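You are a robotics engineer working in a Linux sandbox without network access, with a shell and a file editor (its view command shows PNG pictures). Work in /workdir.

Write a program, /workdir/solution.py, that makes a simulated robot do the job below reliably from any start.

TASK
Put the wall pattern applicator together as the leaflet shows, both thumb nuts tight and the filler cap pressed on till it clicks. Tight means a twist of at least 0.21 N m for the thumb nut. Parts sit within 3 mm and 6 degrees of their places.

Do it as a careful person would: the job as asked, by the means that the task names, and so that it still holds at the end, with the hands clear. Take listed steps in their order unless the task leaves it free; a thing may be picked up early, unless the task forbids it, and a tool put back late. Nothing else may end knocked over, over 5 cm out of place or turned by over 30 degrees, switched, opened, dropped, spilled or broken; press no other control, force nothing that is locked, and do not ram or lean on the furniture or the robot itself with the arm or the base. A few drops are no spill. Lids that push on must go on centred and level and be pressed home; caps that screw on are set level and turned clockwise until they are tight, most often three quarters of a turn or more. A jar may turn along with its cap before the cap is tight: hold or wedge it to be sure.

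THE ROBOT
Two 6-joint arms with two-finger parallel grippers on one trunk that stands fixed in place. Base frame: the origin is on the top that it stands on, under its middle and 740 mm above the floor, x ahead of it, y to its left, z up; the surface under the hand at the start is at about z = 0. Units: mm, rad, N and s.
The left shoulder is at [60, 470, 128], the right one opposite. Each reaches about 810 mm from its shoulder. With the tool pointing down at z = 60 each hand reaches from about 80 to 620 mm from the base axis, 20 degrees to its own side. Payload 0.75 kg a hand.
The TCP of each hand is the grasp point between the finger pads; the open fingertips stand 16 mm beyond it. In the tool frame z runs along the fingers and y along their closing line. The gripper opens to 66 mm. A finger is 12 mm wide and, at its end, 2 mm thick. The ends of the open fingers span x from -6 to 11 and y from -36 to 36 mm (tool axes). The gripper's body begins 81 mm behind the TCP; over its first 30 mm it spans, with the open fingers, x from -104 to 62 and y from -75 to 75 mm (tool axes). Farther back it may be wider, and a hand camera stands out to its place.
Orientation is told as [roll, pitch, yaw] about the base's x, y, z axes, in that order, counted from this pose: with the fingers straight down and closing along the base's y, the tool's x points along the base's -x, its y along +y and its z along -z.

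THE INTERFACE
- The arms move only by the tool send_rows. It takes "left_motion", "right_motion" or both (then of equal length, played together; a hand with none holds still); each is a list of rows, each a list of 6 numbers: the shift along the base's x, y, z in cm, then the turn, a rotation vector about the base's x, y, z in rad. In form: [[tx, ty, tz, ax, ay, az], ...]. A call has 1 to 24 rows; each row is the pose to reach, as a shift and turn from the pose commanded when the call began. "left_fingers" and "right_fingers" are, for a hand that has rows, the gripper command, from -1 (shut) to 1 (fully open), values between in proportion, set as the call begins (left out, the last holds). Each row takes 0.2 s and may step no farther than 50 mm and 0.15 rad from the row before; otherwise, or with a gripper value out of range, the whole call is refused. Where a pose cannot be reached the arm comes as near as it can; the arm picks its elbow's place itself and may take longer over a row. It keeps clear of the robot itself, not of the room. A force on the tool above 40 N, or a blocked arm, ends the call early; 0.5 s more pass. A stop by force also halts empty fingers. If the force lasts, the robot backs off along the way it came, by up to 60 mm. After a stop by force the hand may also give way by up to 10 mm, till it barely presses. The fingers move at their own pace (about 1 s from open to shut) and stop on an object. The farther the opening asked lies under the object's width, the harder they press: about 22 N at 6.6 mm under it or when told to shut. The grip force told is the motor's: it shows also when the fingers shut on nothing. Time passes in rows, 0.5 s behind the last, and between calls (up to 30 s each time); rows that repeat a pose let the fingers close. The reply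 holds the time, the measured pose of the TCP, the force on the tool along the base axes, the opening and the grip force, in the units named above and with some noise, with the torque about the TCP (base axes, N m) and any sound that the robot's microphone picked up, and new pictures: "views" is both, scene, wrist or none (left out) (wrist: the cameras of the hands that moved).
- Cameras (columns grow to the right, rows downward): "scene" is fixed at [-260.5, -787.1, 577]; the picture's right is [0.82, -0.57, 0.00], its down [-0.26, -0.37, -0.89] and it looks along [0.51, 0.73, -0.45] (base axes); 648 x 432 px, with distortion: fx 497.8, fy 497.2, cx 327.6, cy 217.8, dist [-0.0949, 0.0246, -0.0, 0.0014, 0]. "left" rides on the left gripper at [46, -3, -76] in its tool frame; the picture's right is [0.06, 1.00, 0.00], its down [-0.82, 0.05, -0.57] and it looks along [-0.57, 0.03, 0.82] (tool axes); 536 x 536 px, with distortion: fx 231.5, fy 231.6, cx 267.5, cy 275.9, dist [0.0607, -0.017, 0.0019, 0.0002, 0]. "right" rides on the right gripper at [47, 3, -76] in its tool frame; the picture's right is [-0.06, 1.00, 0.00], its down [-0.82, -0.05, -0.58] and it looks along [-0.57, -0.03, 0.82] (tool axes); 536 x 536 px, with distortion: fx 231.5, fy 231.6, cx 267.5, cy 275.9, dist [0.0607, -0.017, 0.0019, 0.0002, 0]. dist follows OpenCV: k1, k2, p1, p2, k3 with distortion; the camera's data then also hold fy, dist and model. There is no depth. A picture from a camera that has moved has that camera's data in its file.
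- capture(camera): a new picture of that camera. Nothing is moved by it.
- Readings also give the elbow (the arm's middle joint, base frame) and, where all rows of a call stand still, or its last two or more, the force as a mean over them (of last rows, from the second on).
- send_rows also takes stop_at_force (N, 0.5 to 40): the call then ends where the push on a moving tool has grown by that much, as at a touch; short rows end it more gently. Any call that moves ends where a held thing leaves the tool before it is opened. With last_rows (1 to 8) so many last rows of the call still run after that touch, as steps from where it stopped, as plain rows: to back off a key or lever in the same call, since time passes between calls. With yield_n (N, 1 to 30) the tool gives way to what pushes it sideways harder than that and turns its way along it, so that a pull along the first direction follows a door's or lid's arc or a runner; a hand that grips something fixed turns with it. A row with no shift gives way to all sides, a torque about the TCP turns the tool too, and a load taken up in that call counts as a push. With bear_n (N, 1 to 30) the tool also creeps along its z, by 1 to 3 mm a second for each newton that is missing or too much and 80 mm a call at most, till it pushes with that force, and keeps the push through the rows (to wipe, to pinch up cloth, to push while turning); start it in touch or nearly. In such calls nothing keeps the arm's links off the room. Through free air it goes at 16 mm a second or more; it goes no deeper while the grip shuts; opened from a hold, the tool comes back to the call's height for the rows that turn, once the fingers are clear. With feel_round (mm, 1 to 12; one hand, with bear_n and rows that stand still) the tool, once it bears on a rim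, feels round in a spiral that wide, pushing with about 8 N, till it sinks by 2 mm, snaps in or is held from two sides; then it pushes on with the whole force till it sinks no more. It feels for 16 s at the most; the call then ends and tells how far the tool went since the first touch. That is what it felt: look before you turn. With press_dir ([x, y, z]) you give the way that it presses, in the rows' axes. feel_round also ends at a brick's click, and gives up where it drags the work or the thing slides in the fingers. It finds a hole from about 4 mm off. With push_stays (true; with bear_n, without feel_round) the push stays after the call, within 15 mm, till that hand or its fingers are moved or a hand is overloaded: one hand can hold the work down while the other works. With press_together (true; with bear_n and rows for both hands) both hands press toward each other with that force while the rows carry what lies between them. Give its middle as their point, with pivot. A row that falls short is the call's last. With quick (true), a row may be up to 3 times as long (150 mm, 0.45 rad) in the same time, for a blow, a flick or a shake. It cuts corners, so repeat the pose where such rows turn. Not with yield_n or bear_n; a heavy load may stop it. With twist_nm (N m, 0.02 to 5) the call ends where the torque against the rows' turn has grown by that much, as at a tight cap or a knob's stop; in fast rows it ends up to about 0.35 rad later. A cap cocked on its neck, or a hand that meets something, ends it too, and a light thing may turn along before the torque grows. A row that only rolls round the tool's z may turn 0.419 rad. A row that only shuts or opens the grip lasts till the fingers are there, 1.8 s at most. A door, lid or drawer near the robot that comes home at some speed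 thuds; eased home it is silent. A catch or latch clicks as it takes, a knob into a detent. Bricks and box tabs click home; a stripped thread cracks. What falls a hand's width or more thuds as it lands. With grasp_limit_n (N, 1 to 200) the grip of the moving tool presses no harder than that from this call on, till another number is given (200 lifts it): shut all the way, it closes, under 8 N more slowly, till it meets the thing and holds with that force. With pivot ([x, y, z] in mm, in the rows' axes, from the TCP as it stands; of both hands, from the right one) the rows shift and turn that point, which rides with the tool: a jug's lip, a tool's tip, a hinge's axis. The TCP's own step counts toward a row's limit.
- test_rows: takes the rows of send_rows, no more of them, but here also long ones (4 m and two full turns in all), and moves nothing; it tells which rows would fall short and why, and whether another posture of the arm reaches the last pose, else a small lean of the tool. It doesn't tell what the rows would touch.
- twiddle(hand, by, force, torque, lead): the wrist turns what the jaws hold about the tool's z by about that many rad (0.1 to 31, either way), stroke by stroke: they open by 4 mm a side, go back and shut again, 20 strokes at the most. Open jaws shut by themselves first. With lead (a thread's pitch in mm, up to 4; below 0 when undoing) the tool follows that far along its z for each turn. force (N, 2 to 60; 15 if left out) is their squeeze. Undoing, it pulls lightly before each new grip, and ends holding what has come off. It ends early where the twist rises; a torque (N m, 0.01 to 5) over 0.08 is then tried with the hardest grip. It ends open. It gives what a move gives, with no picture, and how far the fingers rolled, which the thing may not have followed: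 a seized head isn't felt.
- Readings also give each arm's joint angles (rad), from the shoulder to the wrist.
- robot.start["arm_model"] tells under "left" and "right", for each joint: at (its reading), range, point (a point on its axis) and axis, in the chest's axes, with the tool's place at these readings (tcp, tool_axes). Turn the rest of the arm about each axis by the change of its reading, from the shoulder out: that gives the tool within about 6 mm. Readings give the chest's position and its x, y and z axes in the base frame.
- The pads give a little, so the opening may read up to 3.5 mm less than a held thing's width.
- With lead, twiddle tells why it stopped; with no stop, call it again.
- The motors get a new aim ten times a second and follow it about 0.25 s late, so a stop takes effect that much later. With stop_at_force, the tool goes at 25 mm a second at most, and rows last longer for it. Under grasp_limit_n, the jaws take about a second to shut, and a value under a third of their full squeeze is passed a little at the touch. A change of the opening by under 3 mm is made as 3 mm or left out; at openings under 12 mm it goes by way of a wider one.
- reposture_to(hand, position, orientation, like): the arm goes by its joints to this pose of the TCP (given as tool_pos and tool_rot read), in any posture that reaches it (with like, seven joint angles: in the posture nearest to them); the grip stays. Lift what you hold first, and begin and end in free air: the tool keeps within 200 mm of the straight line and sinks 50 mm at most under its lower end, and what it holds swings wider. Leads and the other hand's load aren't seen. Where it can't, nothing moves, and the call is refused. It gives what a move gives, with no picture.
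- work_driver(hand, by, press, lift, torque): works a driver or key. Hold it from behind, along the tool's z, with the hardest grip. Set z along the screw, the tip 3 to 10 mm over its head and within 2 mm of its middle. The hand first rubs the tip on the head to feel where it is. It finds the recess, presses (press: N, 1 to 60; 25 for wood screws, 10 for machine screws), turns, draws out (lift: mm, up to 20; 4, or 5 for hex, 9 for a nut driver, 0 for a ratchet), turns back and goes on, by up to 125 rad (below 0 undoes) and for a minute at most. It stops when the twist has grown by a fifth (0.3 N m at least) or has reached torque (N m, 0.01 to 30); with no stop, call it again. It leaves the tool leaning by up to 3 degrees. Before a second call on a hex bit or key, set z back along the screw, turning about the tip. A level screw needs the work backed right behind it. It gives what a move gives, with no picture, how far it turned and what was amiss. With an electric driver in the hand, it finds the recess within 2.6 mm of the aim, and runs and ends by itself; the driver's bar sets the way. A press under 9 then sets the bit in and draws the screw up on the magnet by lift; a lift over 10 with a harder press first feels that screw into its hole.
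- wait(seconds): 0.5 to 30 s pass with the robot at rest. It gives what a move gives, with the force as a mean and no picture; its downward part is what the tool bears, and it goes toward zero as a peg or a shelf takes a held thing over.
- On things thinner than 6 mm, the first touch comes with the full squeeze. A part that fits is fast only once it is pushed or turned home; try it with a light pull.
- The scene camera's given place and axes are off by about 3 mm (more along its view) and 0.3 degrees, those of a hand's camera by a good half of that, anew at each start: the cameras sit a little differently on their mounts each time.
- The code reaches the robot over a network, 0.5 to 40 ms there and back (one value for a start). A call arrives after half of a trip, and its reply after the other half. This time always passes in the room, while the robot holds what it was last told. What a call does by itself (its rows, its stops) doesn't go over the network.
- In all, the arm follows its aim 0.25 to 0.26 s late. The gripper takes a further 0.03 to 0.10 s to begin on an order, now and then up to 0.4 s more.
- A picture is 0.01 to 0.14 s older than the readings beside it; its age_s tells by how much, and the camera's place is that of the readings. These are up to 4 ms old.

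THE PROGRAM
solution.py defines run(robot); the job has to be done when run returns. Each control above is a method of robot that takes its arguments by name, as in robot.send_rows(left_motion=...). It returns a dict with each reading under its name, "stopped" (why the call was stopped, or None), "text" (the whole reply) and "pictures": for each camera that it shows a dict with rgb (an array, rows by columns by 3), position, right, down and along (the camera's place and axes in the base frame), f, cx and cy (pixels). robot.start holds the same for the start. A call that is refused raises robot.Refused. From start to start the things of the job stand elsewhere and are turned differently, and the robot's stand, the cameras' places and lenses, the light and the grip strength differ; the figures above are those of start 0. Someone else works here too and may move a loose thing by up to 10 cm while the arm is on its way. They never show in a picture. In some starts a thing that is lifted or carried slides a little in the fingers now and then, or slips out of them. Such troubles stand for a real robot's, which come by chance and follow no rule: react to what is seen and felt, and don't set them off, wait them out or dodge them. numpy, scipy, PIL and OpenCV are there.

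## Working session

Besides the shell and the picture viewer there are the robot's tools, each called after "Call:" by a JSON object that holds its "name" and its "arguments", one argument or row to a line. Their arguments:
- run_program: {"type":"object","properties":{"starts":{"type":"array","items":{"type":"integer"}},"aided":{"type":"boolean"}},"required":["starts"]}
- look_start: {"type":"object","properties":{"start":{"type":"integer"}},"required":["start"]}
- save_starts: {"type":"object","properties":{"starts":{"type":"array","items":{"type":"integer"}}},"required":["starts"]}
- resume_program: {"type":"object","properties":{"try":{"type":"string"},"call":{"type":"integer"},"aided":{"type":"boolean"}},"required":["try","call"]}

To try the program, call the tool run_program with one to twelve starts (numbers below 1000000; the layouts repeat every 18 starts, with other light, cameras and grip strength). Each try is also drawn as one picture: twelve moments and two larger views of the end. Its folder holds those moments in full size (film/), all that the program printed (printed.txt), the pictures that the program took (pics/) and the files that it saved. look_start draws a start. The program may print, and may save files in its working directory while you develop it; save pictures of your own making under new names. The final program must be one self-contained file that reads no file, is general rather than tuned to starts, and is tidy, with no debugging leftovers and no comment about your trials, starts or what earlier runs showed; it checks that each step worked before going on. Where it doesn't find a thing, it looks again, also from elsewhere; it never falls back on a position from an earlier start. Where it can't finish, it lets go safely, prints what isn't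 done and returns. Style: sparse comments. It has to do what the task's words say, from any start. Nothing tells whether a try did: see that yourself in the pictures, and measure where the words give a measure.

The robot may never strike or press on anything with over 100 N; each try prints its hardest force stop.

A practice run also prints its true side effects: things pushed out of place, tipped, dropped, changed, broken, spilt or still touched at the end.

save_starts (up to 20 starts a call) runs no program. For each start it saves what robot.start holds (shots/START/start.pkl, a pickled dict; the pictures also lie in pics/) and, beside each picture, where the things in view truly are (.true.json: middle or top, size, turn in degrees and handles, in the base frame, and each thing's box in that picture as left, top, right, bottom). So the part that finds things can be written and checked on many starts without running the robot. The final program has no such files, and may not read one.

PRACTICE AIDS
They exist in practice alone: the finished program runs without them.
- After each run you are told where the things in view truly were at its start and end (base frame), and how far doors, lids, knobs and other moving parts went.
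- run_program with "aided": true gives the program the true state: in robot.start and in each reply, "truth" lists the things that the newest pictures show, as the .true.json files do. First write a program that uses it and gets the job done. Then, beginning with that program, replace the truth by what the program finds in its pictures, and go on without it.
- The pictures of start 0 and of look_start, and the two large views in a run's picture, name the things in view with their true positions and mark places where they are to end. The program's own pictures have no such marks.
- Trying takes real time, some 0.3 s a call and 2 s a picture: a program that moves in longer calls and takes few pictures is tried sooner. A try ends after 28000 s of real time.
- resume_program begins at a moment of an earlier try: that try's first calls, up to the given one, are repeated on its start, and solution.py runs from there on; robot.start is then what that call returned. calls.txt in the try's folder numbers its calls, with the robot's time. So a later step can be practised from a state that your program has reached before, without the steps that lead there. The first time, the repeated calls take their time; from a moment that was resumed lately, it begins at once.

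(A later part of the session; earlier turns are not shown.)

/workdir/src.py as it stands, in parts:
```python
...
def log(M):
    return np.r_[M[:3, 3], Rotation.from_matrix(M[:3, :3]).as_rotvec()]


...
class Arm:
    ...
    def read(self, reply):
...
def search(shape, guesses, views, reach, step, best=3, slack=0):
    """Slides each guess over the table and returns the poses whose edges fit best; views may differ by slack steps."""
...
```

Call:
{"name": "run_program", "arguments": {
  "starts": [272,273,274,275,276,277,278,279,280,281],
  "aided": true
}}

```text
start 272: the program ran to its end; ended at 1319 s after 670 calls; force stops 0; side effects: none; picture: runs/034_start272/film.png
truly, at the start (base frame, mm): bearing block middle [410.0, -193.0, 13.0], turned -118.0 degrees; bearing block middle [159.0, 9.0, 13.0], turned 16.0 degrees; bearing block middle [127.0, -95.0, 13.0], turned 21.0 degrees; bearing block middle [147.0, -199.0, 13.0], turned -17.0 degrees; bearing block middle [207.0, -182.0, 13.0], turned -113.0 degrees; bearing block middle [294.0, -358.0, 13.0], turned 128.0 degrees; pattern roller middle [350.0, 275.0, 40.0], turned -90.0 degrees; sponge roller middle [440.0, 275.0, 40.0], turned -90.0 degrees; scoop roller middle [260.0, 275.0, 40.0], turned -90.0 degrees; keeper bar middle [177.0, -285.0, 5.0], turned 95.0 degrees; keeper bar middle [384.0, -491.0, 5.0], turned 80.0 degrees; paint wiper middle [461.0, -310.0, 28.0], turned -90.0 degrees; thumb nut middle [374.0, -306.0, 8.0], turned 30.0 degrees; thumb nut middle [400.0, -249.0, 8.0], turned 137.0 degrees; filler cap middle [520.0, -392.0, 8.0], turned 30.0 degrees; applicator frame middle [387.0, -20.0, 48.0], turned -90.0 degrees
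truly, at the end (base frame, mm): bearing block middle [367.0, 87.0, 57.0], turned 90.0 degrees; bearing block middle [315.0, 87.0, 57.0], turned 90.0 degrees; bearing block middle [314.0, -127.0, 57.0], turned -90.0 degrees; bearing block middle [263.0, 87.0, 57.0], turned 90.0 degrees; bearing block middle [263.0, -127.0, 57.0], turned 90.0 degrees; pattern roller middle [263.0, -21.0, 61.0], turned -90.0 degrees; sponge roller middle [315.0, -19.0, 61.0], turned -90.0 degrees; scoop roller middle [366.0, -20.0, 61.0], turned -90.0 degrees; keeper bar middle [315.0, 87.0, 75.0], turned -89.0 degrees; keeper bar middle [315.0, -127.0, 75.0], turned 90.0 degrees; paint wiper middle [401.0, -21.0, 63.0], turned -90.0 degrees; thumb nut middle [288.0, -127.0, 88.0], turned -27.0 degrees; thumb nut middle [289.0, 87.0, 88.0], turned 160.0 degrees; concealed hinge middle [283.0, -593.0, 26.0], turned -90.0 degrees; concealed hinge middle [283.0, -687.0, 26.0], turned -90.0 degrees; hinge damper middle [400.0, -640.0, 11.0], turned -90.0 degrees

start 273: the program ran to its end; ended at 2825 s after 1382 calls; force stops 0; side effects: none; picture: runs/034_start273/film.png
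truly, at the start (base frame, mm): bearing block middle [357.0, -97.0, 13.0], turned 49.0 degrees; bearing block middle [136.0, -375.0, 13.0], turned -124.0 degrees; bearing block middle [361.0, -305.0, 13.0], turned 160.0 degrees; bearing block middle [23.0, -191.0, 13.0], turned 79.0 degrees; bearing block middle [151.0, -208.0, 13.0], turned -150.0 degrees; bearing block middle [329.0, -153.0, 13.0], turned 160.0 degrees; pattern roller middle [300.0, 375.0, 40.0], turned -90.0 degrees; sponge roller middle [390.0, 375.0, 40.0], turned -90.0 degrees; scoop roller middle [210.0, 375.0, 40.0], turned -90.0 degrees; keeper bar middle [253.0, -294.0, 13.0], turned -86.0 degrees; keeper bar middle [262.0, -142.0, 5.0], turned -154.0 degrees; paint wiper middle [519.0, -100.0, 5.0], turned -86.0 degrees; thumb nut middle [341.0, -209.0, 8.0], turned 22.0 degrees; thumb nut middle [29.0, -107.0, 8.0], turned -104.0 degrees; filler cap middle [100.0, -321.0, 8.0], turned -66.0 degrees; applicator frame middle [337.0, 80.0, 48.0], turned -90.0 degrees
truly, at the end (base frame, mm): bearing block middle [318.0, 187.0, 57.0], turned -90.0 degrees; bearing block middle [212.0, -27.0, 57.0], turned 90.0 degrees; bearing block middle [317.0, -27.0, 57.0], turned 90.0 degrees; bearing block middle [265.0, -27.0, 57.0], turned -90.0 degrees; bearing block middle [214.0, 187.0, 57.0], turned -90.0 degrees; pattern roller middle [213.0, 81.0, 61.0], turned -90.0 degrees; sponge roller middle [266.0, 80.0, 61.0], turned -90.0 degrees; scoop roller middle [318.0, 79.0, 61.0], turned -90.0 degrees; keeper bar middle [265.0, -26.0, 75.0], turned -90.0 degrees; keeper bar middle [265.0, 187.0, 75.0], turned -90.0 degrees; paint wiper middle [560.0, -93.0, 5.0], turned -86.0 degrees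; thumb nut middle [239.0, -27.0, 88.0], turned -37.0 degrees; thumb nut middle [239.0, 187.0, 88.0], turned -87.0 degrees; filler cap middle [100.0, -321.0, 8.0], turned -66.0 degrees; applicator frame middle [337.0, 80.0, 48.0], turned -90.0 degrees; applicator leaflet middle [574.0, 320.0, 133.0], turned -90.0 degrees
FAILED wiper it is not where it was

start 274: the program ran to its end; ended at 1334 s after 700 calls; force stops 0; side effects: none; picture: runs/034_start274/film.png
truly, at the start (base frame, mm): bearing block middle [289.0, -99.0, 13.0], turned 119.0 degrees; bearing block middle [361.0, -121.0, 13.0], turned -175.0 degrees; bearing block middle [162.0, 13.0, 13.0], turned -80.0 degrees; bearing block middle [216.0, -251.0, 13.0], turned 21.0 degrees; bearing block middle [117.0, 16.0, 13.0], turned 84.0 degrees; bearing block middle [88.0, -214.0, 13.0], turned -49.0 degrees; pattern roller middle [350.0, 375.0, 40.0], turned -90.0 degrees; sponge roller middle [440.0, 375.0, 40.0], turned -90.0 degrees; scoop roller middle [260.0, 375.0, 40.0], turned -90.0 degrees; keeper bar middle [364.0, -269.0, 13.0], turned -70.0 degrees; keeper bar middle [268.0, -387.0, 5.0], turned -75.0 degrees; paint wiper middle [461.0, -210.0, 28.0], turned -90.0 degrees; thumb nut middle [189.0, -125.0, 8.0], turned 104.0 degrees; thumb nut middle [524.0, -278.0, 8.0], turned 178.0 degrees; filler cap middle [624.0, -48.0, 8.0], turned -54.0 degrees; applicator frame middle [387.0, 80.0, 48.0], turned -90.0 degrees
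truly, at the end (base frame, mm): bearing block middle [263.0, 186.0, 57.0], turned -90.0 degrees; bearing block middle [366.0, 187.0, 57.0], turned -90.0 degrees; bearing block middle [315.0, 186.0, 57.0], turned 90.0 degrees; pattern roller middle [263.0, 79.0, 61.0], turned -90.0 degrees; sponge roller middle [315.0, 80.0, 61.0], turned -90.0 degrees; scoop roller middle [366.0, 79.0, 61.0], turned -90.0 degrees; keeper bar middle [314.0, 187.0, 75.0], turned 90.0 degrees; keeper bar middle [316.0, -27.0, 75.0], turned -90.0 degrees; paint wiper middle [400.0, 79.0, 63.0], turned -90.0 degrees; thumb nut middle [289.0, 187.0, 88.0], turned 111.0 degrees; thumb nut middle [289.0, -27.0, 88.0], turned -28.0 degrees; filler cap middle [435.0, 30.0, 64.0], turned 26.0 degrees; concealed hinge middle [283.0, -587.0, 26.0], turned -90.0 degrees; concealed hinge middle [283.0, -493.0, 26.0], turned -90.0 degrees; hinge damper middle [400.0, -540.0, 11.0], turned -90.0 degrees; hinge damper middle [400.0, -600.0, 11.0], turned -90.0 degrees

start 275: the program ran to its end; ended at 1445 s after 732 calls; force stops 0; side effects: none; picture: runs/034_start275/film.png
truly, at the start (base frame, mm): bearing block middle [291.0, -213.0, 13.0], turned 69.0 degrees; bearing block middle [409.0, -108.0, 13.0], turned -55.0 degrees; bearing block middle [99.0, 36.0, 13.0], turned -20.0 degrees; bearing block middle [520.0, -79.0, 13.0], turned 94.0 degrees; bearing block middle [416.0, -231.0, 13.0], turned -9.0 degrees; pattern roller middle [351.0, 375.0, 40.0], turned -90.0 degrees; sponge roller middle [441.0, 375.0, 40.0], turned -90.0 degrees; scoop roller middle [261.0, 375.0, 40.0], turned -90.0 degrees; keeper bar middle [102.0, -193.0, 5.0], turned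 160.0 degrees; keeper bar middle [347.0, -337.0, 9.0], turned 9.0 degrees; paint wiper middle [461.0, -210.0, 28.0], turned -90.0 degrees; thumb nut middle [349.0, -95.0, 8.0], turned -47.0 degrees; thumb nut middle [193.0, -308.0, 8.0], turned -124.0 degrees; filler cap middle [270.0, -107.0, 8.0], turned 139.0 degrees; applicator frame middle [387.0, 80.0, 48.0], turned -90.0 degrees; applicator leaflet middle [634.0, 270.0, 133.0], turned -90.0 degrees
truly, at the end (base frame, mm): bearing block middle [367.0, -27.0, 57.0], turned 90.0 degrees; bearing block middle [315.0, -27.0, 57.0], turned -90.0 degrees; pattern roller middle [263.0, 80.0, 61.0], turned -90.0 degrees; sponge roller middle [315.0, 79.0, 61.0], turned -90.0 degrees; scoop roller middle [367.0, 79.0, 61.0], turned 90.0 degrees; keeper bar middle [316.0, 187.0, 75.0], turned -90.0 degrees; keeper bar middle [316.0, -27.0, 75.0], turned -90.0 degrees; paint wiper middle [400.0, 80.0, 63.0], turned -90.0 degrees; thumb nut middle [289.0, 187.0, 88.0], turned -49.0 degrees; thumb nut middle [289.0, -27.0, 88.0], turned -165.0 degrees; filler cap middle [435.0, 30.0, 64.0], turned 168.0 degrees; concealed hinge middle [282.0, -587.0, 26.0], turned -90.0 degrees; concealed hinge middle [282.0, -493.0, 26.0], turned -90.0 degrees; hinge damper middle [400.0, -540.0, 11.0], turned -90.0 degrees; hinge damper middle [400.0, -600.0, 11.0], turned -90.0 degrees; arm cover middle [465.0, -540.0, 7.0], turned -90.0 degrees

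start 276: the program ran to its end; ended at 1510 s after 764 calls; force stops 0; side effects: none; picture: runs/034_start276/film.png
truly, at the start (base frame, mm): bearing block middle [184.0, -252.0, 13.0], turned 96.0 degrees; bearing block middle [231.0, -230.0, 13.0], turned 175.0 degrees; bearing block middle [143.0, -279.0, 13.0], turned 14.0 degrees; bearing block middle [323.0, -238.0, 13.0], turned -48.0 degrees; bearing block middle [223.0, -271.0, 13.0], turned 42.0 degrees; pattern roller middle [301.0, 325.0, 40.0], turned -90.0 degrees; sponge roller middle [391.0, 325.0, 40.0], turned -90.0 degrees; scoop roller middle [211.0, 325.0, 40.0], turned -90.0 degrees; keeper bar middle [95.0, 124.0, 5.0], turned 133.0 degrees; keeper bar middle [72.0, -205.0, 5.0], turned 72.0 degrees; paint wiper middle [578.0, -166.0, 5.0], turned 103.0 degrees; thumb nut middle [332.0, -172.0, 8.0], turned -57.0 degrees; thumb nut middle [365.0, -440.0, 8.0], turned 163.0 degrees; filler cap middle [111.0, -9.0, 8.0], turned 16.0 degrees; applicator frame middle [337.0, 30.0, 48.0], turned -90.0 degrees; concealed hinge middle [232.0, -543.0, 26.0], turned -90.0 degrees
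truly, at the end (base frame, mm): bearing block middle [265.0, 137.0, 57.0], turned -90.0 degrees; bearing block middle [213.0, 137.0, 57.0], turned 90.0 degrees; bearing block middle [317.0, -78.0, 57.0], turned -90.0 degrees; pattern roller middle [212.0, 29.0, 61.0], turned -90.0 degrees; sponge roller middle [265.0, 29.0, 61.0], turned -90.0 degrees; scoop roller middle [317.0, 30.0, 61.0], turned -90.0 degrees; keeper bar middle [266.0, 136.0, 75.0], turned -90.0 degrees; keeper bar middle [265.0, -77.0, 75.0], turned -89.0 degrees; paint wiper middle [350.0, 30.0, 63.0], turned 90.0 degrees; thumb nut middle [239.0, 137.0, 88.0], turned 8.0 degrees; thumb nut middle [239.0, -77.0, 88.0], turned -133.0 degrees; concealed hinge middle [232.0, -543.0, 26.0], turned -90.0 degrees; concealed hinge middle [232.0, -637.0, 26.0], turned -90.0 degrees; hinge damper middle [350.0, -590.0, 11.0], turned -90.0 degrees; hinge damper middle [350.0, -650.0, 11.0], turned -90.0 degrees; arm cover middle [415.0, -590.0, 7.0], turned -90.0 degrees

start 277: the program ran to its end; ended at 1283 s after 666 calls; force stops 0; side effects: none; picture: runs/034_start277/film.png
truly, at the start (base frame, mm): bearing block middle [253.0, -86.0, 13.0], turned 177.0 degrees; bearing block middle [115.0, 42.0, 13.0], turned -134.0 degrees; bearing block middle [132.0, 176.0, 13.0], turned 97.0 degrees; bearing block middle [459.0, -34.0, 13.0], turned -96.0 degrees; bearing block middle [115.0, -5.0, 13.0], turned -57.0 degrees; bearing block middle [57.0, 150.0, 13.0], turned -20.0 degrees; pattern roller middle [300.0, 425.0, 40.0], turned -90.0 degrees; sponge roller middle [390.0, 425.0, 40.0], turned -90.0 degrees; scoop roller middle [210.0, 425.0, 40.0], turned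 -90.0 degrees; keeper bar middle [80.0, -85.0, 5.0], turned -103.0 degrees; keeper bar middle [105.0, -215.0, 5.0], turned 173.0 degrees; paint wiper middle [360.0, -207.0, 5.0], turned -88.0 degrees; thumb nut middle [608.0, -14.0, 8.0], turned 52.0 degrees; thumb nut middle [262.0, -234.0, 8.0], turned 12.0 degrees; filler cap middle [236.0, -145.0, 8.0], turned -99.0 degrees; applicator frame middle [337.0, 130.0, 48.0], turned -90.0 degrees
truly, at the end (base frame, mm): bearing block middle [316.0, 23.0, 57.0], turned 90.0 degrees; bearing block middle [212.0, 23.0, 57.0], turned -90.0 degrees; bearing block middle [264.0, 23.0, 57.0], turned 90.0 degrees; pattern roller middle [212.0, 130.0, 61.0], turned -90.0 degrees; sponge roller middle [264.0, 131.0, 61.0], turned -90.0 degrees; scoop roller middle [316.0, 129.0, 61.0], turned -90.0 degrees; keeper bar middle [264.0, 238.0, 75.0], turned -90.0 degrees; keeper bar middle [265.0, 23.0, 75.0], turned 90.0 degrees; paint wiper middle [350.0, 129.0, 63.0], turned -90.0 degrees; thumb nut middle [239.0, 237.0, 88.0], turned 158.0 degrees; thumb nut middle [238.0, 23.0, 88.0], turned -40.0 degrees; filler cap middle [384.0, 80.0, 64.0], turned -128.0 degrees; concealed hinge middle [233.0, -537.0, 26.0], turned -90.0 degrees; concealed hinge middle [233.0, -443.0, 26.0], turned -90.0 degrees; hinge damper middle [350.0, -550.0, 11.0], turned -90.0 degrees; hinge damper middle [350.0, -490.0, 11.0], turned -90.0 degrees

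start 278: the program ran to its end; ended at 1432 s after 739 calls; force stops 0; side effects: none; picture: runs/034_start278/film.png
truly, at the start (base frame, mm): bearing block middle [397.0, -333.0, 13.0], turned 156.0 degrees; bearing block middle [357.0, -106.0, 13.0], turned -115.0 degrees; bearing block middle [290.0, -168.0, 13.0], turned 59.0 degrees; bearing block middle [65.0, -243.0, 13.0], turned 143.0 degrees; bearing block middle [294.0, -350.0, 13.0], turned 91.0 degrees; bearing block middle [336.0, -384.0, 13.0], turned -109.0 degrees; pattern roller middle [351.0, 375.0, 40.0], turned -90.0 degrees; sponge roller middle [441.0, 375.0, 40.0], turned -90.0 degrees; scoop roller middle [261.0, 375.0, 40.0], turned -90.0 degrees; keeper bar middle [121.0, -90.0, 5.0], turned -79.0 degrees; keeper bar middle [325.0, -254.0, 11.0], turned 72.0 degrees; paint wiper middle [561.0, -281.0, 5.0], turned -111.0 degrees; thumb nut middle [384.0, -173.0, 8.0], turned 37.0 degrees; thumb nut middle [142.0, -160.0, 8.0], turned -98.0 degrees; filler cap middle [202.0, -212.0, 8.0], turned -52.0 degrees; applicator frame middle [387.0, 80.0, 48.0], turned -90.0 degrees
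truly, at the end (base frame, mm): bearing block middle [367.0, -27.0, 57.0], turned 90.0 degrees; bearing block middle [366.0, 187.0, 57.0], turned 90.0 degrees; bearing block middle [314.0, 187.0, 57.0], turned -90.0 degrees; pattern roller middle [263.0, 81.0, 61.0], turned -90.0 degrees; sponge roller middle [314.0, 79.0, 61.0], turned -90.0 degrees; scoop roller middle [366.0, 81.0, 61.0], turned 90.0 degrees; keeper bar middle [314.0, 187.0, 75.0], turned -90.0 degrees; keeper bar middle [315.0, -27.0, 75.0], turned 90.0 degrees; paint wiper middle [400.0, 81.0, 63.0], turned -90.0 degrees; thumb nut middle [289.0, 187.0, 88.0], turned 86.0 degrees; thumb nut middle [288.0, -27.0, 88.0], turned -169.0 degrees; filler cap middle [434.0, 30.0, 64.0], turned -179.0 degrees; concealed hinge middle [282.0, -587.0, 26.0], turned -90.0 degrees; concealed hinge middle [282.0, -493.0, 26.0], turned -90.0 degrees; hinge damper middle [400.0, -540.0, 11.0], turned -90.0 degrees; hinge damper middle [400.0, -600.0, 11.0], turned -90.0 degrees

start 279: the program ran to its end; ended at 1427 s after 748 calls; force stops 0; side effects: none; picture: runs/034_start279/film.png
truly, at the start (base frame, mm): bearing block middle [83.0, -38.0, 13.0], turned -145.0 degrees; bearing block middle [329.0, -416.0, 13.0], turned 113.0 degrees; bearing block middle [4.0, -313.0, 13.0], turned -132.0 degrees; bearing block middle [202.0, -244.0, 13.0], turned 3.0 degrees; bearing block middle [130.0, -44.0, 13.0], turned 37.0 degrees; bearing block middle [104.0, -86.0, 13.0], turned -11.0 degrees; pattern roller middle [301.0, 225.0, 40.0], turned -90.0 degrees; sponge roller middle [391.0, 225.0, 40.0], turned -90.0 degrees; scoop roller middle [211.0, 225.0, 40.0], turned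 -90.0 degrees; keeper bar middle [60.0, -261.0, 5.0], turned 77.0 degrees; keeper bar middle [349.0, -511.0, 5.0], turned -6.0 degrees; paint wiper middle [478.0, -314.0, 5.0], turned 98.0 degrees; thumb nut middle [331.0, -259.0, 8.0], turned -84.0 degrees; thumb nut middle [252.0, -409.0, 8.0], turned -74.0 degrees; filler cap middle [279.0, -288.0, 8.0], turned 69.0 degrees; concealed hinge middle [232.0, -643.0, 26.0], turned -90.0 degrees
truly, at the end (base frame, mm): bearing block middle [265.0, 37.0, 57.0], turned -90.0 degrees; bearing block middle [317.0, 37.0, 57.0], turned 90.0 degrees; bearing block middle [213.0, 37.0, 57.0], turned -90.0 degrees; pattern roller middle [213.0, -69.0, 61.0], turned -90.0 degrees; sponge roller middle [264.0, -69.0, 61.0], turned -90.0 degrees; scoop roller middle [317.0, -71.0, 61.0], turned -90.0 degrees; keeper bar middle [265.0, 36.0, 75.0], turned 90.0 degrees; keeper bar middle [264.0, -178.0, 75.0], turned 90.0 degrees; paint wiper middle [350.0, -70.0, 63.0], turned 90.0 degrees; thumb nut middle [239.0, 37.0, 88.0], turned -44.0 degrees; thumb nut middle [238.0, -177.0, 88.0], turned 169.0 degrees; filler cap middle [385.0, -120.0, 64.0], turned 11.0 degrees; concealed hinge middle [232.0, -643.0, 26.0], turned -90.0 degrees; hinge damper middle [350.0, -690.0, 11.0], turned -90.0 degrees; concealed hinge middle [232.0, -737.0, 26.0], turned -90.0 degrees; hinge damper middle [350.0, -750.0, 11.0], turned -90.0 degrees

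start 280: the program ran to its end; ended at 1543 s after 761 calls; force stops 0; side effects: none; picture: runs/034_start280/film.png
truly, at the start (base frame, mm): bearing block middle [105.0, -278.0, 13.0], turned 50.0 degrees; bearing block middle [163.0, 30.0, 13.0], turned -74.0 degrees; bearing block middle [351.0, -174.0, 13.0], turned 80.0 degrees; bearing block middle [329.0, -122.0, 13.0], turned -37.0 degrees; bearing block middle [245.0, -267.0, 13.0], turned -179.0 degrees; bearing block middle [272.0, -188.0, 13.0], turned -38.0 degrees; pattern roller middle [350.0, 375.0, 40.0], turned -90.0 degrees; sponge roller middle [440.0, 375.0, 40.0], turned -90.0 degrees; scoop roller middle [260.0, 375.0, 40.0], turned -90.0 degrees; keeper bar middle [389.0, -383.0, 5.0], turned 164.0 degrees; keeper bar middle [159.0, -128.0, 5.0], turned -40.0 degrees; paint wiper middle [461.0, -210.0, 28.0], turned -90.0 degrees; thumb nut middle [275.0, -99.0, 8.0], turned -136.0 degrees; thumb nut middle [628.0, -205.0, 8.0], turned 89.0 degrees; filler cap middle [170.0, -259.0, 8.0], turned 0.0 degrees; applicator frame middle [387.0, 80.0, 48.0], turned -90.0 degrees
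truly, at the end (base frame, mm): bearing block middle [262.0, -27.0, 57.0], turned -90.0 degrees; bearing block middle [367.0, -27.0, 57.0], turned -90.0 degrees; pattern roller middle [263.0, 80.0, 61.0], turned -90.0 degrees; sponge roller middle [315.0, 81.0, 61.0], turned -90.0 degrees; scoop roller middle [367.0, 79.0, 61.0], turned -90.0 degrees; keeper bar middle [314.0, -27.0, 75.0], turned 90.0 degrees; keeper bar middle [314.0, 186.0, 75.0], turned 90.0 degrees; paint wiper middle [402.0, 80.0, 63.0], turned -90.0 degrees; thumb nut middle [289.0, 187.0, 88.0], turned -73.0 degrees; filler cap middle [435.0, 30.0, 64.0], turned -122.0 degrees; concealed hinge middle [283.0, -587.0, 26.0], turned -90.0 degrees; concealed hinge middle [283.0, -493.0, 26.0], turned -90.0 degrees; hinge damper middle [400.0, -540.0, 11.0], turned -90.0 degrees; hinge damper middle [400.0, -600.0, 11.0], turned -90.0 degrees; arm cover middle [465.0, -540.0, 7.0], turned -90.0 degrees; arm cover middle [465.0, -600.0, 7.0], turned -90.0 degrees

start 281: the program ran to its end; ended at 1541 s after 782 calls; force stops 0; side effects: none; picture: runs/034_start281/film.png
truly, at the start (base frame, mm): bearing block middle [66.0, -117.0, 13.0], turned 105.0 degrees; bearing block middle [567.0, -101.0, 13.0], turned -112.0 degrees; bearing block middle [101.0, -294.0, 13.0], turned -92.0 degrees; bearing block middle [477.0, -84.0, 13.0], turned -16.0 degrees; bearing block middle [71.0, -238.0, 13.0], turned -75.0 degrees; bearing block middle [293.0, -146.0, 13.0], turned 11.0 degrees; pattern roller middle [300.0, 425.0, 40.0], turned -90.0 degrees; sponge roller middle [390.0, 425.0, 40.0], turned -90.0 degrees; scoop roller middle [210.0, 425.0, 40.0], turned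 -90.0 degrees; keeper bar middle [290.0, -230.0, 11.0], turned -53.0 degrees; keeper bar middle [266.0, -342.0, 5.0], turned -100.0 degrees; paint wiper middle [411.0, -160.0, 28.0], turned -90.0 degrees; thumb nut middle [194.0, -74.0, 8.0], turned -141.0 degrees; thumb nut middle [332.0, -31.0, 8.0], turned -133.0 degrees; filler cap middle [263.0, -87.0, 8.0], turned -73.0 degrees; applicator frame middle [337.0, 130.0, 48.0], turned -90.0 degrees
truly, at the end (base frame, mm): bearing block middle [212.0, 237.0, 57.0], turned -90.0 degrees; bearing block middle [317.0, 23.0, 57.0], turned 90.0 degrees; bearing block middle [213.0, 22.0, 57.0], turned -90.0 degrees; bearing block middle [264.0, 23.0, 57.0], turned -90.0 degrees; pattern roller middle [213.0, 130.0, 61.0], turned -90.0 degrees; sponge roller middle [264.0, 129.0, 61.0], turned -90.0 degrees; scoop roller middle [316.0, 129.0, 61.0], turned -90.0 degrees; keeper bar middle [264.0, 237.0, 75.0], turned 90.0 degrees; keeper bar middle [265.0, 23.0, 75.0], turned -89.0 degrees; paint wiper middle [350.0, 130.0, 63.0], turned -90.0 degrees; thumb nut middle [238.0, 23.0, 88.0], turned 117.0 degrees; thumb nut middle [238.0, 237.0, 88.0], turned 89.0 degrees; filler cap middle [384.0, 80.0, 64.0], turned -49.0 degrees; concealed hinge middle [233.0, -537.0, 26.0], turned -90.0 degrees; concealed hinge middle [233.0, -443.0, 26.0], turned -90.0 degrees; hinge damper middle [350.0, -550.0, 11.0], turned -90.0 degrees
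```

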